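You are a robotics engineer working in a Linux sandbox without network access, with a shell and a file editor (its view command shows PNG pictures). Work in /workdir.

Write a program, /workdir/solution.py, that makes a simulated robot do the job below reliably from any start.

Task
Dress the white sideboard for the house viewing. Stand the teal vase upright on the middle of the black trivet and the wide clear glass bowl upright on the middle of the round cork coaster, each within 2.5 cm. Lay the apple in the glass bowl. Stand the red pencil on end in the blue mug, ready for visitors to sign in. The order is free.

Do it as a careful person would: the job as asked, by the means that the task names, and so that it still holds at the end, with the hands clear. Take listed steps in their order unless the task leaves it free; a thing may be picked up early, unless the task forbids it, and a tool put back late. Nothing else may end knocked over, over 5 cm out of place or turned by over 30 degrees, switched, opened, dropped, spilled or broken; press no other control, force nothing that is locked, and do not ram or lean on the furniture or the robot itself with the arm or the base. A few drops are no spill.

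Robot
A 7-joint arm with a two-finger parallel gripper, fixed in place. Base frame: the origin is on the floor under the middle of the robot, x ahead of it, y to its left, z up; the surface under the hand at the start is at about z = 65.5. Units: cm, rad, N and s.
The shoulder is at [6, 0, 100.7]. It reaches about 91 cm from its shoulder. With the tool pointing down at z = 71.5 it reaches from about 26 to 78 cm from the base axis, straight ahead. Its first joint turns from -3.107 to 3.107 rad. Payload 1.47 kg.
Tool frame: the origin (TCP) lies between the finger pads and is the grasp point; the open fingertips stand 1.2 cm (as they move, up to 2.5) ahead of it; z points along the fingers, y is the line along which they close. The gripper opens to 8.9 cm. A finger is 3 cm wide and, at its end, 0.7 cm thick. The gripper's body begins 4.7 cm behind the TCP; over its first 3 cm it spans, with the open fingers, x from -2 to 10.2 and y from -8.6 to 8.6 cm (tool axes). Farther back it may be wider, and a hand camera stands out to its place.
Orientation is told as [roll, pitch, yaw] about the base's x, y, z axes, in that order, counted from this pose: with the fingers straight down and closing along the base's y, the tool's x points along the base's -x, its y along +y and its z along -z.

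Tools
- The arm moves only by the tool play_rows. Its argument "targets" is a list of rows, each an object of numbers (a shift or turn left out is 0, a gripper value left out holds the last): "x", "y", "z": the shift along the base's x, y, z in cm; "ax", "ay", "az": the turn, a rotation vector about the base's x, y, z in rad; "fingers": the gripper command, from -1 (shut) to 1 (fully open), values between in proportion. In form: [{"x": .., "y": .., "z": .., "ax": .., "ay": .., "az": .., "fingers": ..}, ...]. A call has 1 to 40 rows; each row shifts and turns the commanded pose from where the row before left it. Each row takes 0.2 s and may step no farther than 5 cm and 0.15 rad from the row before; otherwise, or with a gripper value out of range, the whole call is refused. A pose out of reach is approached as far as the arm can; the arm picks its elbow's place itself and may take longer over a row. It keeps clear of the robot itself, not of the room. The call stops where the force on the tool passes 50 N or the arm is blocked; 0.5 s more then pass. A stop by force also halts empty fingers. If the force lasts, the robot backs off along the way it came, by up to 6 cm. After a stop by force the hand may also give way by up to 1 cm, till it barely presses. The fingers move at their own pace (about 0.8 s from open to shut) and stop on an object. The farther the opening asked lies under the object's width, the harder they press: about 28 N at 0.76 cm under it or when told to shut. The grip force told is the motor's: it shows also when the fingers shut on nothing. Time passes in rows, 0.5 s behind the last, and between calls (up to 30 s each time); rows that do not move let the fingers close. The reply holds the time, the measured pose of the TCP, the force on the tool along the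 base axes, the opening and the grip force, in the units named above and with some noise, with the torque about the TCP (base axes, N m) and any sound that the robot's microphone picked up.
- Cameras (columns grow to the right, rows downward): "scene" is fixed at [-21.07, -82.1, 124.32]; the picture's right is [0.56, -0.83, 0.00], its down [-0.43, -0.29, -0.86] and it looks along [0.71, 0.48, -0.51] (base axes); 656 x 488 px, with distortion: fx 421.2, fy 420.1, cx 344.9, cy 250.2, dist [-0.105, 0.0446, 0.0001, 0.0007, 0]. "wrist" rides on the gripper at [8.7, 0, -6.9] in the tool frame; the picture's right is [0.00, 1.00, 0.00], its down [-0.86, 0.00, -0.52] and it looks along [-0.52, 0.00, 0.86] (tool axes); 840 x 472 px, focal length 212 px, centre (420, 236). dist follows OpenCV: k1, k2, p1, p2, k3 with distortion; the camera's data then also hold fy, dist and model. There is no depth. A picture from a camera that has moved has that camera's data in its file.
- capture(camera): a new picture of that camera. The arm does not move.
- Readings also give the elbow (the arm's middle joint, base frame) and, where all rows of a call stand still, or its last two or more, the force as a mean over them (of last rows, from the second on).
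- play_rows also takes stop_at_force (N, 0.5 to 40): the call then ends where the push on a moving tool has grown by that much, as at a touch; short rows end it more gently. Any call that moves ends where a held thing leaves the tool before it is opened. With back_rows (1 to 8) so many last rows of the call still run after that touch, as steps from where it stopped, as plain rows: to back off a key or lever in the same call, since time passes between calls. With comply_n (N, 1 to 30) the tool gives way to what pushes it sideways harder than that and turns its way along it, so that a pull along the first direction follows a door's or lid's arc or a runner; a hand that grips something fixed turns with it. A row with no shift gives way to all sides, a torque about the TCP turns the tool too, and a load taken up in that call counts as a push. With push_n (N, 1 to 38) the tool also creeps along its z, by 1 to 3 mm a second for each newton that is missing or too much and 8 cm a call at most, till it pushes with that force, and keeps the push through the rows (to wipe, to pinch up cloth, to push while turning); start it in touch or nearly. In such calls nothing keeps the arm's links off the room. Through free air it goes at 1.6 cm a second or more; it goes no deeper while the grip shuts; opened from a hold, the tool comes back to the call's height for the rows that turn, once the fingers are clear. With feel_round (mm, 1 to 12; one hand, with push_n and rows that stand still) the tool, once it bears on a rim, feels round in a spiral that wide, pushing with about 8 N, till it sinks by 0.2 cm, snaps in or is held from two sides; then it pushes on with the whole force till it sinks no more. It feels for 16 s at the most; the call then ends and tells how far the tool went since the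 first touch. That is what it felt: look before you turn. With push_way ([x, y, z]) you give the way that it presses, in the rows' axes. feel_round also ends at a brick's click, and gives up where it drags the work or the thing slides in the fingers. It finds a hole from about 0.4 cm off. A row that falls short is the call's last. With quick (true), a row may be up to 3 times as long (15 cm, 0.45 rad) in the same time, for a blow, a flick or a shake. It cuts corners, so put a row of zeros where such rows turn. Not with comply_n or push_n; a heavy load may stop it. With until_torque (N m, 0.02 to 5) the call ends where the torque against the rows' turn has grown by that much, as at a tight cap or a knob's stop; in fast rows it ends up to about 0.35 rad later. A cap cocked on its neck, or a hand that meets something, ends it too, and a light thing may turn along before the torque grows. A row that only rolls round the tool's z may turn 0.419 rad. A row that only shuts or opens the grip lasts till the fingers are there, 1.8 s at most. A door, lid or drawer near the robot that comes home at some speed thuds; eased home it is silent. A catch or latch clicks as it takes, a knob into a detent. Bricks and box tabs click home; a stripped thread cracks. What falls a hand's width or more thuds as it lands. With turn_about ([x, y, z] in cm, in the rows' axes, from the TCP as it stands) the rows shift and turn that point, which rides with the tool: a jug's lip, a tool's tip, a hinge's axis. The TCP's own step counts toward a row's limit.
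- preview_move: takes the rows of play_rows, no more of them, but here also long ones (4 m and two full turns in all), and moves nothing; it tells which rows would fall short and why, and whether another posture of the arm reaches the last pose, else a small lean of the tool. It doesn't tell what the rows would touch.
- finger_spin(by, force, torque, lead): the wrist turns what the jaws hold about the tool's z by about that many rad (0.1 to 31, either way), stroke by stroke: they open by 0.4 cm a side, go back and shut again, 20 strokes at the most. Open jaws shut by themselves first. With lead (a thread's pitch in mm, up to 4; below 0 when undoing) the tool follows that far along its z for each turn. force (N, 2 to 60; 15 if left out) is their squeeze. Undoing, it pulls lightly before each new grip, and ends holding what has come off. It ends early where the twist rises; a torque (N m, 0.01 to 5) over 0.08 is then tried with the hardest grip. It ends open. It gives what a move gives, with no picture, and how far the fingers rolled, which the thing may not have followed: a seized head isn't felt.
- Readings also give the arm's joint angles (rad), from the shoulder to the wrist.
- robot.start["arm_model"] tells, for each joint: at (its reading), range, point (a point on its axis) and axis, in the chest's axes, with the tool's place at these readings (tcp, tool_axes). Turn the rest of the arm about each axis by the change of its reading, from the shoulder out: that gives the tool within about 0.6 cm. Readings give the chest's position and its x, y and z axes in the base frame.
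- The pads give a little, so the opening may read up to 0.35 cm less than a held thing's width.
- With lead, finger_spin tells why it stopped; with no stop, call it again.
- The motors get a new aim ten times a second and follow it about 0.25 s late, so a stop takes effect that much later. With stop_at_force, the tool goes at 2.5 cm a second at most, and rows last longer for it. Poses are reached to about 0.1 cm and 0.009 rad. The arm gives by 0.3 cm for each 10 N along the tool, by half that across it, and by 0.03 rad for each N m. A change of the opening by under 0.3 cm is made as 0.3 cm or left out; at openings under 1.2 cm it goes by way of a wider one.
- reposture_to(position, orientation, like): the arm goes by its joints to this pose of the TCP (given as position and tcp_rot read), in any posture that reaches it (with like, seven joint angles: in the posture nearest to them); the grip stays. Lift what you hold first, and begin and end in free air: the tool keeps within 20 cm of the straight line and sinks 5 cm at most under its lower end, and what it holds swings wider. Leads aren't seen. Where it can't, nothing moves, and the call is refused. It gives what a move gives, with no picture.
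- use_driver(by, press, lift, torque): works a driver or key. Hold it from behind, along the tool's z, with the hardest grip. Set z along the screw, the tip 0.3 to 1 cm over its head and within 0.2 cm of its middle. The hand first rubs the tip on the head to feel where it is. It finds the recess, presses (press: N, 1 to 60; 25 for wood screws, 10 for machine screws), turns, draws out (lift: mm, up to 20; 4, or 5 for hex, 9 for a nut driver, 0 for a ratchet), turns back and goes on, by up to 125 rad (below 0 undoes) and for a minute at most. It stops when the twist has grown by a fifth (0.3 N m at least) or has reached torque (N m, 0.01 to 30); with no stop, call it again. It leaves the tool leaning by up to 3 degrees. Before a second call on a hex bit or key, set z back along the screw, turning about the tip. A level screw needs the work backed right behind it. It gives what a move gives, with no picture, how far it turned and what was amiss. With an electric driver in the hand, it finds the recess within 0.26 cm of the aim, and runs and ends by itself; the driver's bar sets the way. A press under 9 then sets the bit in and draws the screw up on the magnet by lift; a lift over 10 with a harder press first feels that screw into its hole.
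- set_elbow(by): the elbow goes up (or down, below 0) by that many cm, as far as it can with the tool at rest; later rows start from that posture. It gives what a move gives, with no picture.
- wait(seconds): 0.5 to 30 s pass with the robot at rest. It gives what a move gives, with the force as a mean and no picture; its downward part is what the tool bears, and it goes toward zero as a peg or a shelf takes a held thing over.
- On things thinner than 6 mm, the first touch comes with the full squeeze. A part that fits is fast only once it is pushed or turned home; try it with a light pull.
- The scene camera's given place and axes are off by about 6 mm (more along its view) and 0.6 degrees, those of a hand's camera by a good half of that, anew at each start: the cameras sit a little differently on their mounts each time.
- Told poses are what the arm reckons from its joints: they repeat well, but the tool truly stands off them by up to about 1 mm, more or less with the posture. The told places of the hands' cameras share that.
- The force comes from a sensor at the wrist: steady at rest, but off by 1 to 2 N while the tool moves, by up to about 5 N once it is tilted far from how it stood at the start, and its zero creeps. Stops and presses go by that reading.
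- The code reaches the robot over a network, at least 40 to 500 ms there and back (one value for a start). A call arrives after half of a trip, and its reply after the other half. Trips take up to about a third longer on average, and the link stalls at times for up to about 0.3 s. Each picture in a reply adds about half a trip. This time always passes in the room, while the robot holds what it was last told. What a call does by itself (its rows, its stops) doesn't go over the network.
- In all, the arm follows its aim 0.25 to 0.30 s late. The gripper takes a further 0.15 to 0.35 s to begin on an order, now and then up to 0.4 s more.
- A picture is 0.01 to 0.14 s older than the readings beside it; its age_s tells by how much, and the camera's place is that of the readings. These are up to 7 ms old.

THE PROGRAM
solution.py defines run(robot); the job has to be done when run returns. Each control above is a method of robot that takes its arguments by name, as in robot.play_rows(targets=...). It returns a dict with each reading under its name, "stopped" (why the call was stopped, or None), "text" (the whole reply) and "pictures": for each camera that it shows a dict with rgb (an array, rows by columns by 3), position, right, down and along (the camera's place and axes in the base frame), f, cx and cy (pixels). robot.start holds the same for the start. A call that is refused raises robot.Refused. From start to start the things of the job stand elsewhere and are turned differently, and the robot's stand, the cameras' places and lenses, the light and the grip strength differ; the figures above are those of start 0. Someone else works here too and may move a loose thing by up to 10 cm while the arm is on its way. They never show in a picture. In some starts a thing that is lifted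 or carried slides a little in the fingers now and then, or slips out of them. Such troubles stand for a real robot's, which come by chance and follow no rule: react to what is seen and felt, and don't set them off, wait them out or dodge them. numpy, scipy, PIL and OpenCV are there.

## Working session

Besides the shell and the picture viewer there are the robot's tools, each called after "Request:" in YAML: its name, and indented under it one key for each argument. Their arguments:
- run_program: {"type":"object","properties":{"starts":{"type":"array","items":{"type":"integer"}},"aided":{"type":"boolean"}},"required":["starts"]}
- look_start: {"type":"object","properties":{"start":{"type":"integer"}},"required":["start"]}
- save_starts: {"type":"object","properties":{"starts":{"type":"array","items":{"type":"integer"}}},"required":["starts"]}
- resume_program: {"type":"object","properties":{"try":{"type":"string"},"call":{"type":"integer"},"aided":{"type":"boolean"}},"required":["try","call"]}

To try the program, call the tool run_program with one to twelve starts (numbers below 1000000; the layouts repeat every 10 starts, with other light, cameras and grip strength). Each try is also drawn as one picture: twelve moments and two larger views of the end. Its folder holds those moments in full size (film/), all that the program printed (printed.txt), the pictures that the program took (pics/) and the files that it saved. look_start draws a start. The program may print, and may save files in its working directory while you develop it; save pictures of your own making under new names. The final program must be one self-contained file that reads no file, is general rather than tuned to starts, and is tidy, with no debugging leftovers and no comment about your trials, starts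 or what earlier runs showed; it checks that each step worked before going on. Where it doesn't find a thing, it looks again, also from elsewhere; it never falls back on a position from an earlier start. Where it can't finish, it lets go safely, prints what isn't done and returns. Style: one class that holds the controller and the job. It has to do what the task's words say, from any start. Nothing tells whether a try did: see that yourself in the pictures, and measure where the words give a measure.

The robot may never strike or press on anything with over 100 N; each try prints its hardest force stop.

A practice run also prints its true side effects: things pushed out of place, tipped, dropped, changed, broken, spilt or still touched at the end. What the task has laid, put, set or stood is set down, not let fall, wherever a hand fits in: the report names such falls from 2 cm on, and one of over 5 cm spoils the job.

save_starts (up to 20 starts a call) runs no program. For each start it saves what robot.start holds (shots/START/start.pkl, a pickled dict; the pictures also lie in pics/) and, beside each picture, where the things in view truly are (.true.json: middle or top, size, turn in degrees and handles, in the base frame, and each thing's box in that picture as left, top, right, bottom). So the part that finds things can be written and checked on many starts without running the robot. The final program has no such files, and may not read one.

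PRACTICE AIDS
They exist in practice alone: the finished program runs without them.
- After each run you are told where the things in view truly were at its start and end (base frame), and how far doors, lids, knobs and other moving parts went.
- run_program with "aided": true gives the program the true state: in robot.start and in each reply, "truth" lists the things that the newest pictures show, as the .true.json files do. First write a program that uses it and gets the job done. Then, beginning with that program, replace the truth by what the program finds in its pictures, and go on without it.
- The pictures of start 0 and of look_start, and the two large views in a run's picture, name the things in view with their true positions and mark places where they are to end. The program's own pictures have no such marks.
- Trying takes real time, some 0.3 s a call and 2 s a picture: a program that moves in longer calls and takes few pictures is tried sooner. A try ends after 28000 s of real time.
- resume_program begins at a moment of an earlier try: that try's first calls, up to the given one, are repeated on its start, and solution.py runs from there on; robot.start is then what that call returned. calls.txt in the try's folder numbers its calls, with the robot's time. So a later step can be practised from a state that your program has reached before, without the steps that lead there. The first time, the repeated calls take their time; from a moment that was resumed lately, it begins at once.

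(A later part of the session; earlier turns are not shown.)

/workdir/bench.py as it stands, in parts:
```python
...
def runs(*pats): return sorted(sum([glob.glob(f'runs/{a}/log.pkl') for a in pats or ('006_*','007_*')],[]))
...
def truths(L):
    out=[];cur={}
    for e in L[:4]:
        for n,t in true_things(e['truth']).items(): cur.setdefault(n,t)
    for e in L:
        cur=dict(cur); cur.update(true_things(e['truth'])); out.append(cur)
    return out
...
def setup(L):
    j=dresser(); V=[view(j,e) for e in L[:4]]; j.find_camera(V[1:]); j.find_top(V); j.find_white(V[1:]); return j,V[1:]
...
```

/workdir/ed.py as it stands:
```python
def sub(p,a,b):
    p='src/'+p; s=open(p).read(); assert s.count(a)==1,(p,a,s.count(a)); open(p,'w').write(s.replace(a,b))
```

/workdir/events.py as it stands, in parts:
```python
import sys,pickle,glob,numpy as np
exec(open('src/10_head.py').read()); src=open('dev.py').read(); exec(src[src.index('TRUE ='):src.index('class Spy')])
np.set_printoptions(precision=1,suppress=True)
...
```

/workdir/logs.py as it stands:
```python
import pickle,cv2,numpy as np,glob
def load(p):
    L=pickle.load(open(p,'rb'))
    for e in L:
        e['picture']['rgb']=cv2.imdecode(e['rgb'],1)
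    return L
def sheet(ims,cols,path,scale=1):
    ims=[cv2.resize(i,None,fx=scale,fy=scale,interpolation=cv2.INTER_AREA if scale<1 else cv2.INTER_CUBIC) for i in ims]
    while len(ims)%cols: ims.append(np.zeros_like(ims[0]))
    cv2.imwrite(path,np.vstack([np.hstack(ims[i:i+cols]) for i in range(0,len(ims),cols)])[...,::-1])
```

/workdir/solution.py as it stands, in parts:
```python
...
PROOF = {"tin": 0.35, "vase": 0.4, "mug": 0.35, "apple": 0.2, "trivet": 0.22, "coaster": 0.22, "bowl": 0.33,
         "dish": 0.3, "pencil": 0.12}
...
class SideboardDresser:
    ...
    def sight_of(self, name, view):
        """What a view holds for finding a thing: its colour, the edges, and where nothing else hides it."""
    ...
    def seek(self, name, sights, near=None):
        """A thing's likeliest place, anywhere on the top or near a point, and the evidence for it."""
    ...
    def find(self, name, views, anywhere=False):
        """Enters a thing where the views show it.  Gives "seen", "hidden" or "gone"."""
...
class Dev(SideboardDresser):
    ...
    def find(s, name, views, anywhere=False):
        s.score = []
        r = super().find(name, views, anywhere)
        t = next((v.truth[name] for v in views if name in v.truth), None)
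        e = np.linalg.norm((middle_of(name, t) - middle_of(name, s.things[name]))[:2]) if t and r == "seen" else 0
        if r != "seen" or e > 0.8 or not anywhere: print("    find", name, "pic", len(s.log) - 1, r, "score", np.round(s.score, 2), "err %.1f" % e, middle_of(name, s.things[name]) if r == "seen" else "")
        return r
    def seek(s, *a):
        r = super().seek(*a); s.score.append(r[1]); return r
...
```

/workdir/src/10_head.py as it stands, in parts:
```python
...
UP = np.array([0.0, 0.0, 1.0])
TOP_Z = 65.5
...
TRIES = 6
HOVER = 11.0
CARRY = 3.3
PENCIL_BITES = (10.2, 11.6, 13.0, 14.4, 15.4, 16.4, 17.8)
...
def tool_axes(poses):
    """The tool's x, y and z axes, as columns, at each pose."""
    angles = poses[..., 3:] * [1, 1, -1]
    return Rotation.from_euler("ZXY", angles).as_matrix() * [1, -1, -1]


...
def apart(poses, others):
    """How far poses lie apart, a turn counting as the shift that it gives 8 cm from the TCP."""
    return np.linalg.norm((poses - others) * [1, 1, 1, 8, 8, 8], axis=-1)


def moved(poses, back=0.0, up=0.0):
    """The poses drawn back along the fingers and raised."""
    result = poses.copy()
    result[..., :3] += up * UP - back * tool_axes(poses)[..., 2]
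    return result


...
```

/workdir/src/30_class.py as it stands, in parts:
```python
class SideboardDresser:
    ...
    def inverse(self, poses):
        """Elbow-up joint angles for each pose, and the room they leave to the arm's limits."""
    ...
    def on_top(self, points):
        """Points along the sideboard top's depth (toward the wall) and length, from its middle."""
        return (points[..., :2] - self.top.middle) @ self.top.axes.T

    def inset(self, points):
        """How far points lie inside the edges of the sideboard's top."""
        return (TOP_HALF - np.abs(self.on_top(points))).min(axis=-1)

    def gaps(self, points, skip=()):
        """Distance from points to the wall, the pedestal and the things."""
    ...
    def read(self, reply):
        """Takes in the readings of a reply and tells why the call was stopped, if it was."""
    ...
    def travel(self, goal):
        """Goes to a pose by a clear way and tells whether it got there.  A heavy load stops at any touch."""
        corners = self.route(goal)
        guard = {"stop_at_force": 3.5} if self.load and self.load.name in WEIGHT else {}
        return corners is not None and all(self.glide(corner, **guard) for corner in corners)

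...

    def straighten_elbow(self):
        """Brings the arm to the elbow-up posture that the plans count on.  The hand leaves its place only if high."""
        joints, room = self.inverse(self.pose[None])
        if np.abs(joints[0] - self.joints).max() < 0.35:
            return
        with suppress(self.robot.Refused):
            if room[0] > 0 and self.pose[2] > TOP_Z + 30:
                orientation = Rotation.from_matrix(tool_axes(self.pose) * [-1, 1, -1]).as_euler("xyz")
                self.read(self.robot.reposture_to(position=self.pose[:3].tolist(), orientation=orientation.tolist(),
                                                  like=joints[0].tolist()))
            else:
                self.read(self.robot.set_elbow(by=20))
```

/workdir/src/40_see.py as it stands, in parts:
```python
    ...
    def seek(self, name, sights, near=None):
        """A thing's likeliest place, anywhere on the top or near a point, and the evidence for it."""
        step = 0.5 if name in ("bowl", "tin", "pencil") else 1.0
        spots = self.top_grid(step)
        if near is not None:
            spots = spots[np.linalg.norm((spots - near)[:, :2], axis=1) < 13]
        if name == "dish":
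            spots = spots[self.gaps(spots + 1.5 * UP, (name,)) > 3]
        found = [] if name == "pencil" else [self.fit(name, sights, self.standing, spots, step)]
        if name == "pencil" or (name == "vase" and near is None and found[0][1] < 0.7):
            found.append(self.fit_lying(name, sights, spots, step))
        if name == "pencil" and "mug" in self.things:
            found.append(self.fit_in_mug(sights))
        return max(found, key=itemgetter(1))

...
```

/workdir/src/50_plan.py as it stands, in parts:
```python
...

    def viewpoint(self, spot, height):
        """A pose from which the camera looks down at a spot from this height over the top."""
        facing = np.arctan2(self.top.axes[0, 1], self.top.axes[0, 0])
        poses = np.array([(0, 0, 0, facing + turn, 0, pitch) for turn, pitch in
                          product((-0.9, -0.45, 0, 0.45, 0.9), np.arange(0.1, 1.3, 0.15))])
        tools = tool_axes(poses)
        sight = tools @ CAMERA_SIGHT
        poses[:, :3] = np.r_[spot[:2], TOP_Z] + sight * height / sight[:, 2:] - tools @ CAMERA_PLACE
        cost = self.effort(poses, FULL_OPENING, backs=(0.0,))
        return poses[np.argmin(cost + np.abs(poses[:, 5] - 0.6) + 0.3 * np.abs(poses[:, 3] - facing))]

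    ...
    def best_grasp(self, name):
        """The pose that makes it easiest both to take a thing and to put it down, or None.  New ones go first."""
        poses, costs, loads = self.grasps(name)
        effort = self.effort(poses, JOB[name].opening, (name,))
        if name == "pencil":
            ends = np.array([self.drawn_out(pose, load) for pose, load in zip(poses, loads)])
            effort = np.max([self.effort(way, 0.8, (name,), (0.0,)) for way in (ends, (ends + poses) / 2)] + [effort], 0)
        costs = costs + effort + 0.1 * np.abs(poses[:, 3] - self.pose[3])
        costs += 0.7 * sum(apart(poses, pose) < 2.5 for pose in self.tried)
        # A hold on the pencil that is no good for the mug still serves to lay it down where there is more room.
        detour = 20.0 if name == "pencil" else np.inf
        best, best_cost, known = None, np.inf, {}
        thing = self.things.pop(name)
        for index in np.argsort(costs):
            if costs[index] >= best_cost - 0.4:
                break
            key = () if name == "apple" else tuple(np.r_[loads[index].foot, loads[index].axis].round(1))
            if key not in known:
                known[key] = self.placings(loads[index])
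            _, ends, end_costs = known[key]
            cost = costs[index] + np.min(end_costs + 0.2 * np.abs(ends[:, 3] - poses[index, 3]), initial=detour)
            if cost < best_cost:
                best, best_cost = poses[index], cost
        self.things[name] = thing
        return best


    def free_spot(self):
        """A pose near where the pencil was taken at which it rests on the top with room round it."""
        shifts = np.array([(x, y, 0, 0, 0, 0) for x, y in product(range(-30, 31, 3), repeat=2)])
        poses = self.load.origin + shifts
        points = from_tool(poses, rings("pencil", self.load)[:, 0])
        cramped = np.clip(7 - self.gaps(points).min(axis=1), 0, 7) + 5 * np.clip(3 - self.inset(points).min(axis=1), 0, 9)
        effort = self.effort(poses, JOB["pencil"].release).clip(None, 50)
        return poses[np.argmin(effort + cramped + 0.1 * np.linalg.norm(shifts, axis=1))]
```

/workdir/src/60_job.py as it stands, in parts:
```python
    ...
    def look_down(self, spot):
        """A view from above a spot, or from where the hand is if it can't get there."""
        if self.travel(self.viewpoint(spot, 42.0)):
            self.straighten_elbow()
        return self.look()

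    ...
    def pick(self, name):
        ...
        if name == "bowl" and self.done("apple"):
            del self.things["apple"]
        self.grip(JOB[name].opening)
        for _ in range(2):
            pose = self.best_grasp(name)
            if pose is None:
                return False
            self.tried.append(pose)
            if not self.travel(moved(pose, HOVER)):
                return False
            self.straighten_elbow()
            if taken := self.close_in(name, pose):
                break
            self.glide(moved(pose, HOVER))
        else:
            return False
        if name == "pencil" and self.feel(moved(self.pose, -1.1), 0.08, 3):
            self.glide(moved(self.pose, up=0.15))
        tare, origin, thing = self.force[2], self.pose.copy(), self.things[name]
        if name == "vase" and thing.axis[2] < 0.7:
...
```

```bash
cd /workdir && grep -vE '^\.\.\.' runs/020_start48/printed.txt | sed -E 's/ +/ /g' | cut -c1-280 | grep -n -B42 -A10 'put pencil -> False | call 71' | head -70; cat stage2.py
```

```text
32- route [[35.0, 43.0, 97.0], [9.0, 68.0, 97.0]] [ 8.74 68.07 97.07 0.8 0. 0.55] 0.0s
33- find tin pic 10 seen score [0.69 0.69] err 0.4 [37.02 37.86 72.05]
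34- find mug pic 10 seen score [1.33] err 0.2 [51.39 45.13 70.25]
35- find trivet pic 10 seen score [0.71] err 0.6 [49.37 18.39 66.4 ]
36- find coaster pic 10 seen score [0.9] err 0.4 [30.84 57.01 65.8 ]
37- find dish pic 10 seen score [0.43 0.46] err 100.5 [-14.85 59.54 66.95]
38-survey -> None | call 46
39- grip 2.3 -> None | call 47 w 2.29
40- best_grasp pencil -> [58.18 0.41 68.56 0.87 0. 0.48] | call 47
41- route [[9.0, 68.0, 97.0], [55.0, -3.0, 78.0]] [54.92 -3.48 78.31 0.87 0. 0.48] 0.1s
42- ! 49 set_elbow 119.2 ['out of reach, approached as far as the arm can: row 1'] [54.95, -3.4, 78.37] [0.2, -0.3, -0.6] 2.29
43- find pencil pic 11 seen score [0.65] err 0.2 [61.39 5.3 65.9 ]
44- feel [56.35 -0.48 72.55 0.85 0. 0.48] 0.45 5 -> False | call 51 at [56.28 -0.56 72.46 0.86 0. 0.48] w 2.29 F [ 0.5 -0.1 -0.1] q [ 2.55 -0.56 -2.6 2.27 0.82 0.17 -1.81]
45- find pencil pic 12 seen score [0.65] err 0.3 [61.31 5.38 65.9 ]
46- feel [57.47 0.88 69.18 0.86 0. 0.48] 0.45 5 -> False | call 53 at [57.44 0.88 69.27 0.86 0. 0.48] w 2.29 F [ 0.1 0. -0.2] q [ 2.58 -0.7 -2.59 2.2 0.8 0.08 -1.81]
47- find pencil pic 13 seen score [0.65] err 0.3 [61.23 5.38 65.9 ]
48- ! 55 play_rows 129.9 stopped in row 14: touch [] [57.7, 1.21, 68.44] [0.1, 0.0, 0.5] 2.29
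49- feel [57.77 1.26 68.29 0.86 0. 0.48] 0.08 3 -> True | call 55 at [57.7 1.21 68.44 0.86 0. 0.48] w 2.29 F [0.1 0. 0.5] q [ 2.58 -0.73 -2.59 2.19 0.79 0.07 -1.81]
50- grip 0.0 -> None | call 57 w 0.68
51- load pencil pic 14 swing 0.00 slide -0.2 err 0.1 tilt 12
52-pick pencil -> True | call 60 at [57.67 1.2 71.7 0.86 0. 0.48] w 0.68 F [0.3 0.1 0. ] q [ 2.6 -0.62 -2.6 2.23 0.76 0.14 -1.74]
53- route [[58.0, 1.0, 83.0], [49.0, 11.0, 83.0], [53.0, 43.0, 91.0]] [53.02 43.5 91.05 2.35 -0. -0.74] 1.2s
54- ! 63 play_rows 147.1 ['out of reach, approached as far as the arm can: row 21 (row 21: joint 1 at its end (1 is at the shoulder); short by 1.5 cm and 0.07 rad)'] [51.6, 33.21, 88.34] [0.2, -0.3, -0.3] 0.68
55- glide [53.02 43.5 91.05 2.35 -0. -0.74] -> False | call 63 at [51.6 33.21 88.34 2.01 0. -0.45] w 0.68 F [ 0.2 -0.3 -0.3] q [ 3.06 -1.21 -1.6 1.52 -1.46 1.94 -0.61]
56- load pencil pic 15 swing -0.02 slide -0.2 err 0.1 tilt 54
57- find mug pic 15 hidden score [0.18 0.18] err 0.0 
58- route [[52.0, 33.0, 92.0], [53.0, 43.0, 92.0]] [53.04 43.48 91.08 2.35 -0. -0.72] 0.3s
59- ! 65 play_rows 149.2 ['out of reach, approached as far as the arm can: row 3 (row 3: joint 1 at its end (1 is at the shoulder); short by 1.2 cm and 0.0 rad)'] [51.64, 33.06, 89.84] [0.1, -0.2, -0.5] 0.68
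60- glide [51.6 33.21 92.34 2.01 0. -0.45] -> False | call 65 at [51.64 33.06 89.84 1.99 -0. -0.45] w 0.68 F [ 0.1 -0.2 -0.5] q [ 3.06 -1.16 -1.61 1.51 -1.42 1.93 -0.62]
61- load pencil pic 16 swing -0.02 slide -0.2 err 0.0 tilt 54
62- find mug pic 16 hidden score [0.13 0.14] err 0.0 
63- route [[52.0, 33.0, 92.0], [53.0, 43.0, 92.0]] [53.04 43.48 91.08 2.35 -0. -0.72] 0.1s
64- ! 67 play_rows 151.4 ['out of reach, approached as far as the arm can: row 4 (row 4: joint 1 at its end (1 is at the shoulder); short by 0.4 cm and 0.0 rad)'] [51.8, 32.88, 91.59] [0.3, -0.1, -0.5] 0.68
65- ! 68 play_rows 152.4 ['out of reach, approached as far as the arm can: row 2 (row 2: joint 1 at its end (1 is at the shoulder); short by 0.6 cm and 0.017 rad)'] [51.91, 32.88, 91.62] [0.3, -0.2, -0.2] 0.68
66- glide [53.04 43.48 91.84 2.35 -0. -0.72] -> False | call 68 at [51.91 32.88 91.62 1.99 -0. -0.45] w 0.68 F [ 0.3 -0.2 -0.2] q [ 3.06 -1.14 -1.6 1.49 -1.4 1.95 -0.64]
67- load pencil pic 17 swing -0.02 slide -0.2 err 0.1 tilt 54
68- find mug pic 17 hidden score [0.04 0.05] err 0.0 
69- route [[52.0, 33.0, 92.0], [53.0, 43.0, 91.0]] [53.04 43.48 91.08 2.35 -0. -0.72] 0.0s
70- ! 70 play_rows 154.0 ['out of reach, approached as far as the arm can: row 2 (row 2: joint 1 at its end (1 is at the shoulder); short by 0.6 cm and 0.017 rad)'] [51.99, 32.89, 91.6] [0.1, -0.2, -0.1] 0.68
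71- glide [53.04 43.48 91.08 2.35 -0. -0.72] -> False | call 70 at [51.99 32.89 91.6 1.99 -0.01 -0.45] w 0.68 F [ 0.1 -0.2 -0.1] q [ 3.06 -1.13 -1.6 1.49 -1.41 1.94 -0.63]
72- load pencil pic 18 swing -0.02 slide -0.2 err 0.1 tilt 55
73- find mug pic 18 hidden score [0.03 0.03] err 0.0 
74:put pencil -> False | call 71 at [51.99 32.89 91.6 1.99 -0.01 -0.45] w 0.68 F [ 0.1 -0.2 -0.1] q [ 3.06 -1.13 -1.6 1.49 -1.41 1.94 -0.63]
75- route [[52.0, 33.0, 92.0], [64.0, 11.0, 77.0], [58.0, 1.0, 72.0]] [57.7 1.2 71.84 0.86 0. 0.48] 0.1s
76- ! 75 play_rows 170.2 stopped in row 24: touch [] [57.74, 1.19, 68.57] [0.2, -0.1, 0.5] 0.68
77- feel [57.77 1.17 66.54 0.86 0. 0.47] 0.15 3 -> True | call 75 at [57.74 1.19 68.57 0.86 0. 0.47] w 0.68 F [ 0.2 -0.1 0.5] q [ 1.71 -1.71 -1.86 2.1 -1.76 0.93 -0.18]
78- grip 3.0 -> None | call 76 w 3.01
79-put_back -> None | call 77
80- grip 8.9 -> None | call 78 w 8.87
81- route [[54.0, -3.0, 78.0], [61.0, 18.0, 97.0]] [60.53 18.06 97.07 0.8 0. 0.55] 0.1s
82- * pic 19 call 81 pencil [61.2, 5.3, 65.9] tilt 18 z [65.4, 66.4] 
83- route [[61.0, 18.0, 97.0], [35.0, 43.0, 97.0]] [34.64 43.07 97.07 0.8 0. 0.55] 0.1s
84- route [[35.0, 43.0, 97.0], [9.0, 68.0, 97.0]] [ 8.74 68.07 97.07 0.8 0. 0.55] 0.1s

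_grasps = Dev.grasps
def forced(s, name):
    P, c, L = _grasps(s, name)
    if name == "pencil" and not getattr(s, "once", 0):
        n = np.array([np.linalg.norm(l.foot) for l in L])
        c = c + 100 * ((n > 9.5) if s.top.axes[0, 1] > 0.3 else (n < 16.3) | (abs(P[:, 5]) > 0.05))
    return P, c, L
_pb = Dev.put_back
def pb(s):
    s.once = 1; _pb(s)
Dev.grasps, Dev.put_back = forced, pb
JOB = {k: JOB[k] for k in ("pencil", "bowl", "apple", "vase")}
```

```bash
cd /workdir && for r in 020_start42 020_start46 020_start48; do echo $r; grep -E ' q \[' runs/$r/printed.txt | sed -E 's/ +/ /g; s/^ ?([a-z]+) .*call ([0-9]+) at (\[[^]]*\]).* q /\1 \2 \3 /' | grep -E '^(pick|put|glide)' | head -12; done; grep -c reposture runs/020_*/calls.txt; grep -h -E 'reposture|set_elbow' runs/020_start4[268]/calls.txt | cut -c1-200
```

```text
020_start42
pick 26 [47.78 20.46 71.45 0.65 0. 0. ] [ 0.51 0.47 -0.05 2.25 0.07 0.41 -0.25]
put 37 [ 57.94 -13.92 86.56 0.61 -0. 1.04] [-1.02 0.33 0.52 2.24 1.48 0.76 -2.4 ]
pick 50 [29.42 46.91 76.33 0.51 0.28 0. ] [-1.57 -0.52 2.61 2.1 0.92 0.61 -0.16]
put 59 [61.19 37.16 84.38 0.56 0.28 -0. ] [-2.26 -0.93 2.49 1.17 0.81 1.31 -0.4 ]
pick 72 [39.41 28.47 73.9 0.45 0. 0. ] [-1.82 -0.42 2.57 2.34 0.5 0.49 -0.11]
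put 84 [61.86 35.51 88.64 0.56 -0. 0. ] [-2.24 -0.82 2.58 1.18 0.42 1.24 -0.2 ]
glide 88 [ 62.92 -30.59 95.1 0.84 -0. 0.43] [-3.06 -1.12 1.65 1.26 1.51 1.81 -1.95]
pick 88 [ 62.92 -30.59 95.1 0.84 -0. 0.43] [-3.06 -1.12 1.65 1.26 1.51 1.81 -1.95]
pick 114 [ 67. -30.77 88.72 -2.56 0. -0.15] [-0.52 0.77 0.02 1.17 0.13 1.13 2.01]
put 124 [ 45.84 -29.86 98.28 -2.45 0. -0.15] [-0.68 0.06 -0.03 1.94 0.17 1.12 1.67]
020_start46
pick 29 [34.86 3.05 71.45 -1.74 0. 0.01] [ 0.75 0.17 -0.51 2.85 0.5 0.16 1.49]
put 40 [65.34 -5.43 86.83 -1.82 0. -1.12] [ 1.92 -1.13 -2.03 1.64 0.19 0.99 1.31]
glide 43 [50.66 50.67 84. -1.44 0.25 -0.25] [ 3.06 -1.43 -1.59 1.58 -1.62 1.25 2.94]
pick 43 [50.66 50.67 84. -1.44 0.25 -0.25] [ 3.06 -1.43 -1.59 1.58 -1.62 1.25 2.94]
glide 45 [50.86 50.44 84.24 -1.43 0.25 -0.24] [ 3.06 -1.42 -1.59 1.58 -1.61 1.25 2.92]
pick 79 [44.55 63.13 76.73 0.44 0.28 0.15] [0.89 1.02 0.16 1.18 0.04 0.69 0.5 ]
put 88 [51.75 36.7 84.34 0.38 0.28 0.15] [0.34 0.43 0.31 1.96 0.2 0.58 0.09]
pick 100 [40.76 25.07 73.84 0.36 0. -0. ] [ 0.43 0.34 0.18 2.4 -0.14 0.42 0.36]
put 113 [54.25 35.76 88.66 0.37 0. 0.01] [ 0.48 0.52 0.2 1.59 -0.12 1.04 0.34]
pick 127 [ 72.14 -19.7 88.85 -2.65 -0. -0.3 ] [-0.4 0.69 0.07 1.36 0.23 0.91 2.17]
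put 137 [ 44.77 -17.58 97.96 -2.73 0. -0.3 ] [-0.5 -0.28 -0.03 2.36 0.29 0.91 2.03]
020_start48
pick 27 [33.85 22.89 71.45 0.86 -0. 0.11] [ 0.49 0.26 0.14 2.72 -0.19 0.06 -0.04]
put 27 [33.85 22.89 71.45 0.86 -0. 0.11] [ 0.49 0.26 0.14 2.72 -0.19 0.06 -0.04]
pick 60 [57.67 1.2 71.7 0.86 0. 0.48] [ 2.6 -0.62 -2.6 2.23 0.76 0.14 -1.74]
glide 63 [51.6 33.21 88.34 2.01 0. -0.45] [ 3.06 -1.21 -1.6 1.52 -1.46 1.94 -0.61]
glide 65 [51.64 33.06 89.84 1.99 -0. -0.45] [ 3.06 -1.16 -1.61 1.51 -1.42 1.93 -0.62]
glide 68 [51.91 32.88 91.62 1.99 -0. -0.45] [ 3.06 -1.14 -1.6 1.49 -1.4 1.95 -0.64]
glide 70 [51.99 32.89 91.6 1.99 -0.01 -0.45] [ 3.06 -1.13 -1.6 1.49 -1.41 1.94 -0.63]
put 71 [51.99 32.89 91.6 1.99 -0.01 -0.45] [ 3.06 -1.13 -1.6 1.49 -1.41 1.94 -0.63]
pick 104 [64.6 9.37 71.83 -2.25 0. 0.36] [ 0.34 0.99 -0.15 1.26 -0.09 1.18 2.54]
put 114 [49.46 38.39 87.57 -1.84 0. -0.82] [-0.33 0.5 1.09 2.2 1.11 0.09 1.31]
pick 125 [15.28 76.06 76.61 -0.85 0.28 -0.15] [ 1.44 1.12 0.05 0.99 -0.17 0.73 2.4 ]
put 134 [33.8 56.22 84.32 -0.93 0.28 -0.23] [ 0.86 0.48 0.25 1.91 -0.04 0.41 1.99]
runs/020_start42/calls.txt:8
runs/020_start45/calls.txt:8
runs/020_start46/calls.txt:11
runs/020_start48/calls.txt:10
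7 21.2 s reposture_to
11 30.0 s reposture_to
42 114.3 s set_elbow
64 166.0 s set_elbow
92 232.3 s reposture_to
96 240.9 s reposture_to
100 249.5 s reposture_to
106 268.9 s reposture_to
132 330.3 s reposture_to
136 339.0 s reposture_to
5 16.0 s reposture_to
9 24.2 s reposture_to
13 31.7 s reposture_to
19 55.3 s set_elbow
49 127.9 s reposture_to
52 134.4 s reposture_to
59 149.6 s reposture_to
63 156.8 s reposture_to
67 164.0 s reposture_to
119 278.2 s reposture_to
146 339.5 s reposture_to
150 347.2 s reposture_to
7 17.6 s reposture_to
11 24.2 s reposture_to
37 82.7 s reposture_to
41 89.2 s reposture_to
45 95.7 s reposture_to
49 119.2 s set_elbow
80 181.8 s reposture_to
84 188.8 s reposture_to
88 195.5 s reposture_to
94 221.6 s set_elbow
189 404.3 s reposture_to
193 411.1 s reposture_to
```

```bash
cd /workdir && ls runs | tr '\n' ' '; for d in runs/01[3-9]_* runs/020_*; do n=$(grep -cE 'reposture' $d/calls.txt); m=$(grep -cE 'set_elbow' $d/calls.txt); o=$(grep -c 'out of reach' $d/printed.txt); echo -n "$(basename $d):$n/$m/$o "; done; echo; head -20 runs/020_start42/calls.txt | cut -c1-160
```

```text
002_start2 003_start4 004_start0 004_start2 005_start1 006_start1 006_start3 006_start4 006_start5 006_start6 006_start7 006_start8 006_start9 007_start10 007_start12 007_start13 007_start14 007_start15 007_start16 007_start17 007_start18 008_start12 008_start15 008_start17 009_start20 009_start21 009_start22 009_start23 009_start24 009_start25 009_start26 009_start27 009_start28 009_start29 010_start21 011_start21 012_start21 013_start21 014_start21 015_start21 015_start23 015_start25 015_start26 015_start28 015_start29 016_start25 016_start30 016_start33 016_start34 016_start35 016_start38 017_start2 017_start5 017_start8 018_start10 018_start5 018_start8 019_start40 019_start41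 019_start43 019_start44 020_start42 020_start45 020_start46 020_start48 013_start21:17/0/0 014_start21:7/3/0 015_start21:5/2/2 015_start23:11/3/3 015_start25:16/2/2 015_start26:9/2/2 015_start28:5/0/0 015_start29:11/2/2 016_start25:5/2/2 016_start30:6/2/2 016_start33:4/1/1 016_start34:4/1/1 016_start35:5/0/0 016_start38:20/1/1 017_start2:9/2/2 017_start5:3/0/0 017_start8:3/1/1 018_start10:7/3/3 018_start5:21/5/5 018_start8:7/2/2 019_start40:7/3/3 019_start41:8/2/2 019_start43:10/3/3 019_start44:7/2/2 020_start42:8/2/3 020_start45:8/4/4 020_start46:11/1/3 020_start48:10/2/7 
1 1.8 s play_rows
2 7.5 s play_rows
3 13.1 s play_rows
4 13.5 s capture
5 18.0 s play_rows
6 19.6 s play_rows
7 21.2 s reposture_to
8 21.6 s capture
9 26.1 s play_rows
10 27.7 s play_rows
11 30.0 s reposture_to
12 30.4 s capture
13 33.9 s play_rows
14 43.1 s play_rows
15 48.1 s play_rows
16 49.7 s play_rows
17 50.2 s capture
18 54.7 s play_rows
19 55.1 s capture
20 58.4 s play_rows
```

```bash
cd /workdir && grep -h 'find dish' runs/01[5-9]_*/printed.txt runs/020_*/printed.txt | awk '{for(i=1;i<=NF;i++) if($i=="err" && ($(i+1)>1.5)) print}' | head; grep -h 'find dish' runs/01[5-9]_*/printed.txt runs/020_*/printed.txt | grep -v seen | head;  grep 'find dish' runs/020_start48/printed.txt; cat show.py; python3 show.py 020_start48 1 2 3
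```

```text
    find dish pic 34 seen score [0.12 0.36] err 120.5 [  3.81 100.84  66.95]
    find dish pic 46 seen score [0.03 0.48] err 95.3 [-11.04  55.91  66.95]
    find dish pic 56 seen score [0.53 0.51] err 95.5 [-11.18  56.05  66.95]
    find dish pic 59 seen score [0.53 0.52] err 95.4 [-11.18  55.97  66.95]
    find dish pic 62 seen score [0.51 0.48] err 95.5 [-11.18  56.05  66.95]
    find dish pic 65 seen score [0.56 0.56] err 95.7 [-11.34  56.13  66.95]
    find dish pic 3 seen score [0.44] err 100.7 [-14.93  59.76  66.95]
    find dish pic 10 seen score [0.43 0.46] err 100.5 [-14.85  59.54  66.95]
    find dish pic 21 seen score [0.47 0.52] err 99.6 [-14.19  58.88  66.95]
    find dish pic 52 seen score [0.51 0.51] err 98.8 [-13.59  58.36  66.95]
    find dish pic 41 hidden score [0.14 0.19] err 0.0 
    find dish pic 3 seen score [0.44] err 100.7 [-14.93  59.76  66.95]
    find dish pic 10 seen score [0.43 0.46] err 100.5 [-14.85  59.54  66.95]
    find dish pic 21 seen score [0.47 0.52] err 99.6 [-14.19  58.88  66.95]
    find dish pic 52 seen score [0.51 0.51] err 98.8 [-13.59  58.36  66.95]
import sys
from logs import *
L=load(f'runs/{sys.argv[1]}/log.pkl'); ids=[int(a) for a in sys.argv[2:]]
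sheet([L[i]['picture']['rgb'] for i in ids],2,'viz/a.png',0.9 if len(ids)>4 else 1)
```

View /workdir/viz/a.png

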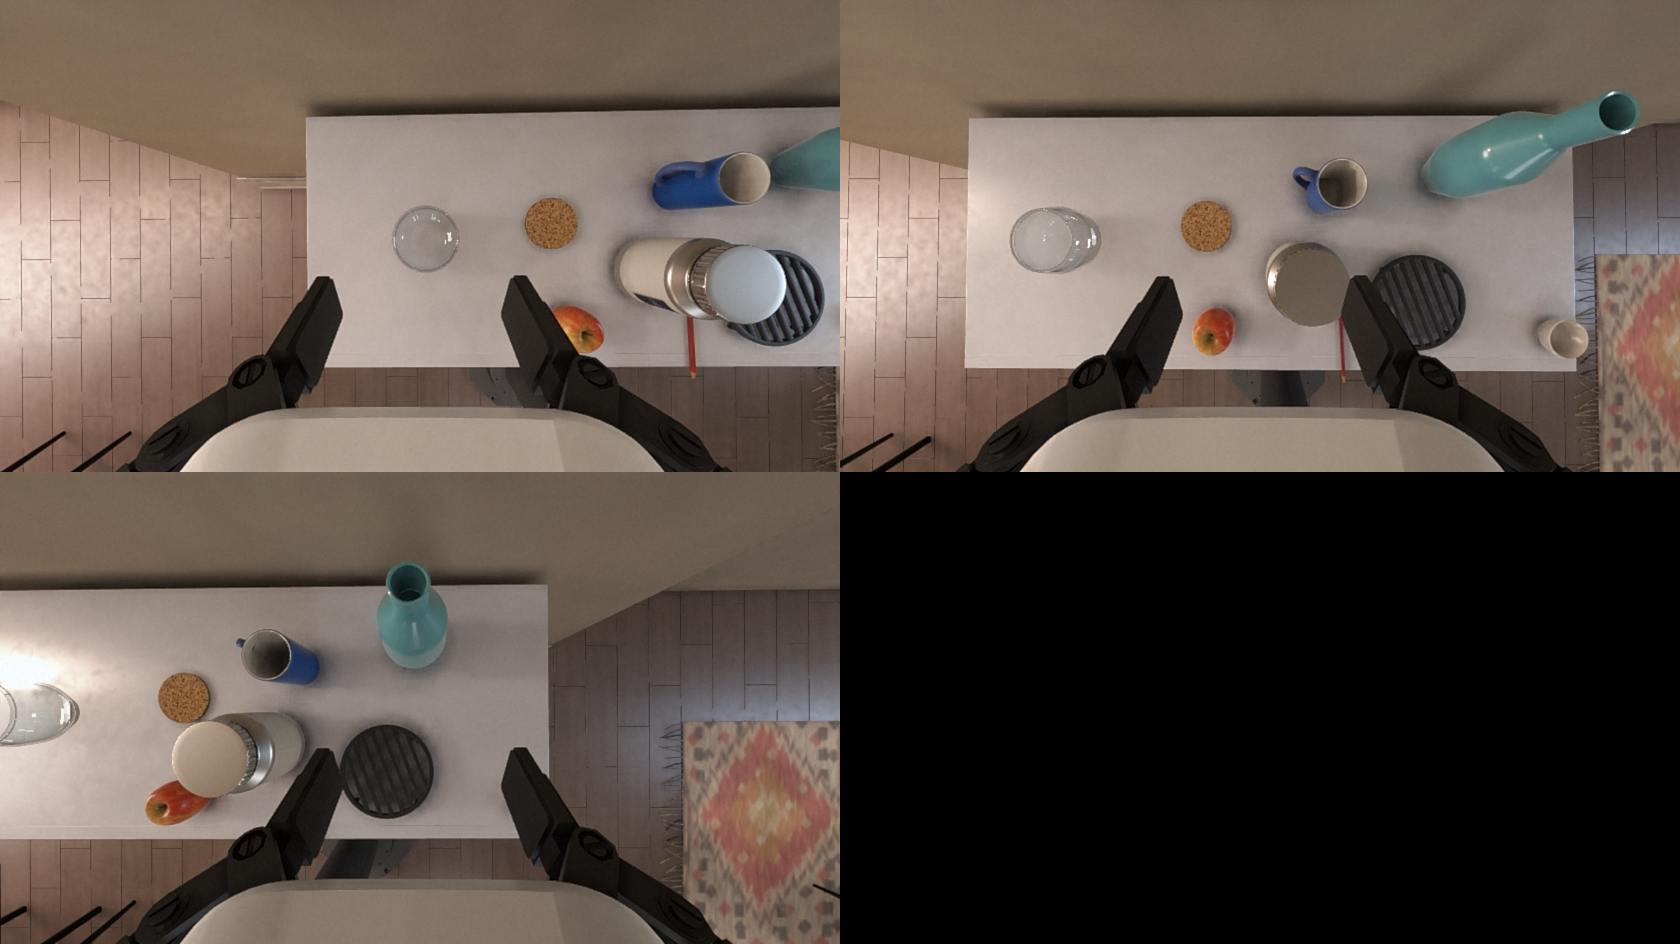

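```bash
cd /workdir && cp -r src src_bak_020 && cat > e.py <<'EOF'
from ed import *
s=open('src/30_class.py').read()
i=s.index('    def straighten_elbow(self):')
s=s[:i]+'''    def astray(self):
        """Whether the joints have left the elbow-up posture that the plans count on."""
        return np.abs(self.inverse(self.pose[None])[0][0] - self.joints).max() > 0.35

    def swing_back(self):
        """Swings the arm back to the elbow-up posture, if the hand is high enough for that."""
        joints, room = self.inverse(self.pose[None])
        if self.astray() and room[0] > 0 and self.pose[2] > TOP_Z + 30:
            orientation = Rotation.from_matrix(tool_axes(self.pose) * [-1, 1, -1]).as_euler("xyz")
            with suppress(self.robot.Refused):
                self.read(self.robot.reposture_to(position=self.pose[:3].tolist(), orientation=orientation.tolist(),
                                                  like=joints[0].tolist()))

    def unwind(self):
        """Turns the shoulder back, high over the top, if it has turned over; else its joints would run out."""
        if abs(self.joints[2]) > 1.3:
            length = np.clip(self.on_top(self.pose)[1], -36, 36)
            self.travel(self.viewpoint(self.top.middle + length * self.top.axes[1]))
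            self.swing_back()

    def reach(self, goal):
        """Takes the empty hand to a pose with the elbow up, and tells whether it got there."""
        for _ in range(2):
            self.unwind()
            if apart(goal, self.pose) > 0.5 and self.travel(goal) and self.astray():
                with suppress(self.robot.Refused):
                    self.read(self.robot.set_elbow(by=20))
        return apart(goal, self.pose) < 1.0
'''
open('src/30_class.py','w').write(s)
sub('50_plan.py','''    def viewpoint(self, spot, height):
        """A pose from which the camera looks down at a spot from this height over the top."""''','''    def viewpoint(self, spot):
        """A pose from which the camera looks down at a spot on the top."""''')
sub('50_plan.py','sight * height / sight','sight * VIEW_HEIGHT / sight')
sub('10_head.py','HOVER = 11.0\n','VIEW_HEIGHT = 42.0\nHOVER = 11.0\n')
sub('60_job.py','''        if self.travel(self.viewpoint(spot, 42.0)):
            self.straighten_elbow()
''','''        self.unwind()
        if self.travel(self.viewpoint(spot)):
            self.swing_back()
''')
sub('60_job.py','''            if not self.travel(moved(pose, HOVER)):
                return False
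            self.straighten_elbow()
''','''            if not self.reach(moved(pose, HOVER)):
                return False
''')
sub('40_see.py','spots = spots[self.gaps(spots + 1.5 * UP, (name,)) > 3]','spots = spots[np.minimum(self.gaps(spots + 1.5 * UP, (name,)), self.inset(spots)) > 3]')
EOF
python3 e.py; cat build.sh; grep -n "viewpoint(" *.py | grep -v solution.py | head; cat bench.py | head -40
```

```text
#!/bin/bash
# usage: build.sh final | truth | dev
cd /workdir
cat src/*.py > solution.py
if [ "$1" != final ]; then
  echo "USE_TRUTH = $([ "$1" = truth ] && echo True || echo False)" >> solution.py
  echo 'TRACE = "pick put route glide feel grip best_grasp survey check put_back lower".split()' >> solution.py
  cat dev.py >> solution.py
fi
python3 -m py_compile solution.py
e.py:21:            self.travel(self.viewpoint(self.top.middle + length * self.top.axes[1]))
e.py:34:sub('50_plan.py','''    def viewpoint(self, spot, height):
e.py:35:        """A pose from which the camera looks down at a spot from this height over the top."""''','''    def viewpoint(self, spot):
e.py:39:sub('60_job.py','''        if self.travel(self.viewpoint(spot, 42.0)):
e.py:42:        if self.travel(self.viewpoint(spot)):
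sol_bg.py:770:    def viewpoint(self, spot, height):
sol_bg.py:899:        if self.travel(self.viewpoint(spot, 42.0)):
t_plan.py:6:    j.pose=j.viewpoint(j.top.middle,42); return j
t_plan.py:16:        j.things[n]=in_room(f,j.load); j.load=None; j.pose=j.viewpoint(j.top.middle,42); j.depth=getattr(j,'depth',0)+1
t_rand.py:27:    j.pose=j.viewpoint(j.top.middle,42); return j
"""offline replay helpers"""
import pickle,glob,types,time,sys,os
from logs import *
exec(open(os.environ.get('SOL','solution.py')).read())
START=pickle.load(open('shots/0/start.pkl','rb'))
def runs(*pats): return sorted(sum([glob.glob(f'runs/{a}/log.pkl') for a in pats or ('006_*','007_*')],[]))
def dresser(): return SideboardDresser(types.SimpleNamespace(start=START))
def view(j,e):
    j.pose,j.opening=e['pose'],e['opening']; j.load=e['load'] and SimpleNamespace(**e['load'])
    return j.view_of(e['picture'])
def truths(L):
    out=[];cur={}
    for e in L[:4]:
        for n,t in true_things(e['truth']).items(): cur.setdefault(n,t)
    for e in L:
        cur=dict(cur); cur.update(true_things(e['truth'])); out.append(cur)
    return out
def true_cam(v,x):
    T=tool_axes(v.pose); v.position=v.position+T@x[:3]; v.axes=v.axes@Rotation.from_rotvec(T@x[3:]/30).as_matrix().T; return v
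mid=lambda n,t:t.foot+t.axis*HEIGHT[n]/2
def setup(L):
    j=dresser(); V=[view(j,e) for e in L[:4]]; j.find_camera(V[1:]); j.find_top(V); j.find_white(V[1:]); return j,V[1:]
def crop(v,e,n,things,half=70,size=420,cols=((0,255,0),(255,0,255))):
    c=project(v,mid(n,things[0])); x0,y0=(c-half).astype(int); S=size/(2*half)
    im=cv2.warpAffine(e['picture']['rgb'],np.array([[S,0,-S*x0+(S-1)/2],[0,S,-S*y0+(S-1)/2]]),(size,size),flags=cv2.INTER_CUBIC)
    for t,col in zip(things,cols):
        P=rings(n,t).reshape(-1,3); px=(project(v,P)-(x0,y0))*S+(S-1)/2
        if n in RIMS:
            for q in (project(v,t.foot+(RIMS[n][0]*circle(36)+HEIGHT[n]*UP)@frame_about(t.axis))-(x0,y0))*S+(S-1)/2: cv2.circle(im,tuple(q.astype(int)),1,col,-1)
        for q in cv2.convexHull(px.astype(np.int32))[:,0]: cv2.circle(im,tuple(q),2,col,-1)
    return im
```

```bash
cd /workdir && sed -i 's/viewpoint(j.top.middle,42)/viewpoint(j.top.middle)/' t_plan.py t_rand.py && cat > e.py <<'EOF'
from ed import *
sub('50_plan.py','''            effort = np.max([self.effort(way, 0.8, (name,), (0.0,)) for way in (ends, (ends + poses) / 2)] + [effort], 0)
''','''            for way in (ends, (ends + poses) / 2):
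                effort = np.maximum(effort, self.effort(way, 0.8, (name,), (0.0,)))
''')
sub('50_plan.py','''        return best


    def free_spot''','''        return best

    def free_spot''')
sub('50_plan.py','''        cramped = np.clip(7 - self.gaps(points).min(axis=1), 0, 7) + 5 * np.clip(3 - self.inset(points).min(axis=1), 0, 9)
''','''        cramped = np.clip(7 - self.gaps(points).min(axis=1), 0, 7)
        cramped += 5 * np.clip(3 - self.inset(points).min(axis=1), 0, 9)
''')
sub('50_plan.py','''np.linalg.norm(shifts, axis=1))]
''','''np.linalg.norm(shifts, axis=1))]

''')
EOF
python3 e.py; ./build.sh final; awk 'length>120{print FILENAME": "FNR": "length}' solution.py; ./build.sh dev; cat > t_dish.py <<'EOF'
from bench import *
for f in runs('009_*','016_*','019_*','020_*'):
    L=load(f); j,V=setup(L); T=truths(L)[3]
    for n in PROOF:
        r=j.find(n,V,True)
    if 'dish' not in T: print(f,'no truth', r); continue
    s=[j.sight_of('dish',v) for v in V]; t,sc=j.seek('dish',s)
    print(f[5:16],r,'%.2f err %.1f'%(sc,np.linalg.norm((t.foot-T['dish'].foot)[:2])), 'inset %.1f'%j.inset(T['dish'].foot))
EOF
time python3 t_dish.py
```

```text
009_start20 seen 0.72 err 0.1 inset 12.5
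009_start21 seen 1.15 err 0.1 inset 13.5
009_start22 seen 0.50 err 0.1 inset 9.9
009_start23 seen 1.15 err 0.4 inset 13.5
009_start24 seen 1.41 err 0.2 inset 14.5
009_start25 seen 0.45 err 0.1 inset 10.3
009_start26 seen 0.53 err 0.2 inset 5.5
009_start27 seen 0.41 err 0.3 inset 5.5
009_start28 seen 0.39 err 0.8 inset 5.6
009_start29 seen 0.75 err 0.2 inset 13.4
016_start25 seen 0.50 err 0.0 inset 10.3
016_start30 seen 0.88 err 0.2 inset 12.5
016_start33 seen 1.23 err 0.3 inset 13.5
016_start34 seen 1.38 err 0.1 inset 13.5
016_start35 seen 0.71 err 0.4 inset 10.6
016_start38 seen 0.40 err 0.1 inset 5.6
019_start40 seen 0.85 err 0.3 inset 12.5
019_start41 seen 1.06 err 0.1 inset 12.5
019_start43 seen 1.22 err 0.2 inset 13.5
019_start44 seen 1.31 err 0.4 inset 14.5
020_start42 seen 0.70 err 0.2 inset 9.9
020_start45 seen 0.79 err 0.2 inset 10.6
020_start46 seen 0.58 err 0.2 inset 5.5
020_start48 seen 0.42 err 1.5 inset 6.7
real	5m48.964s
user	5m7.633s
sys	0m3.142s
```

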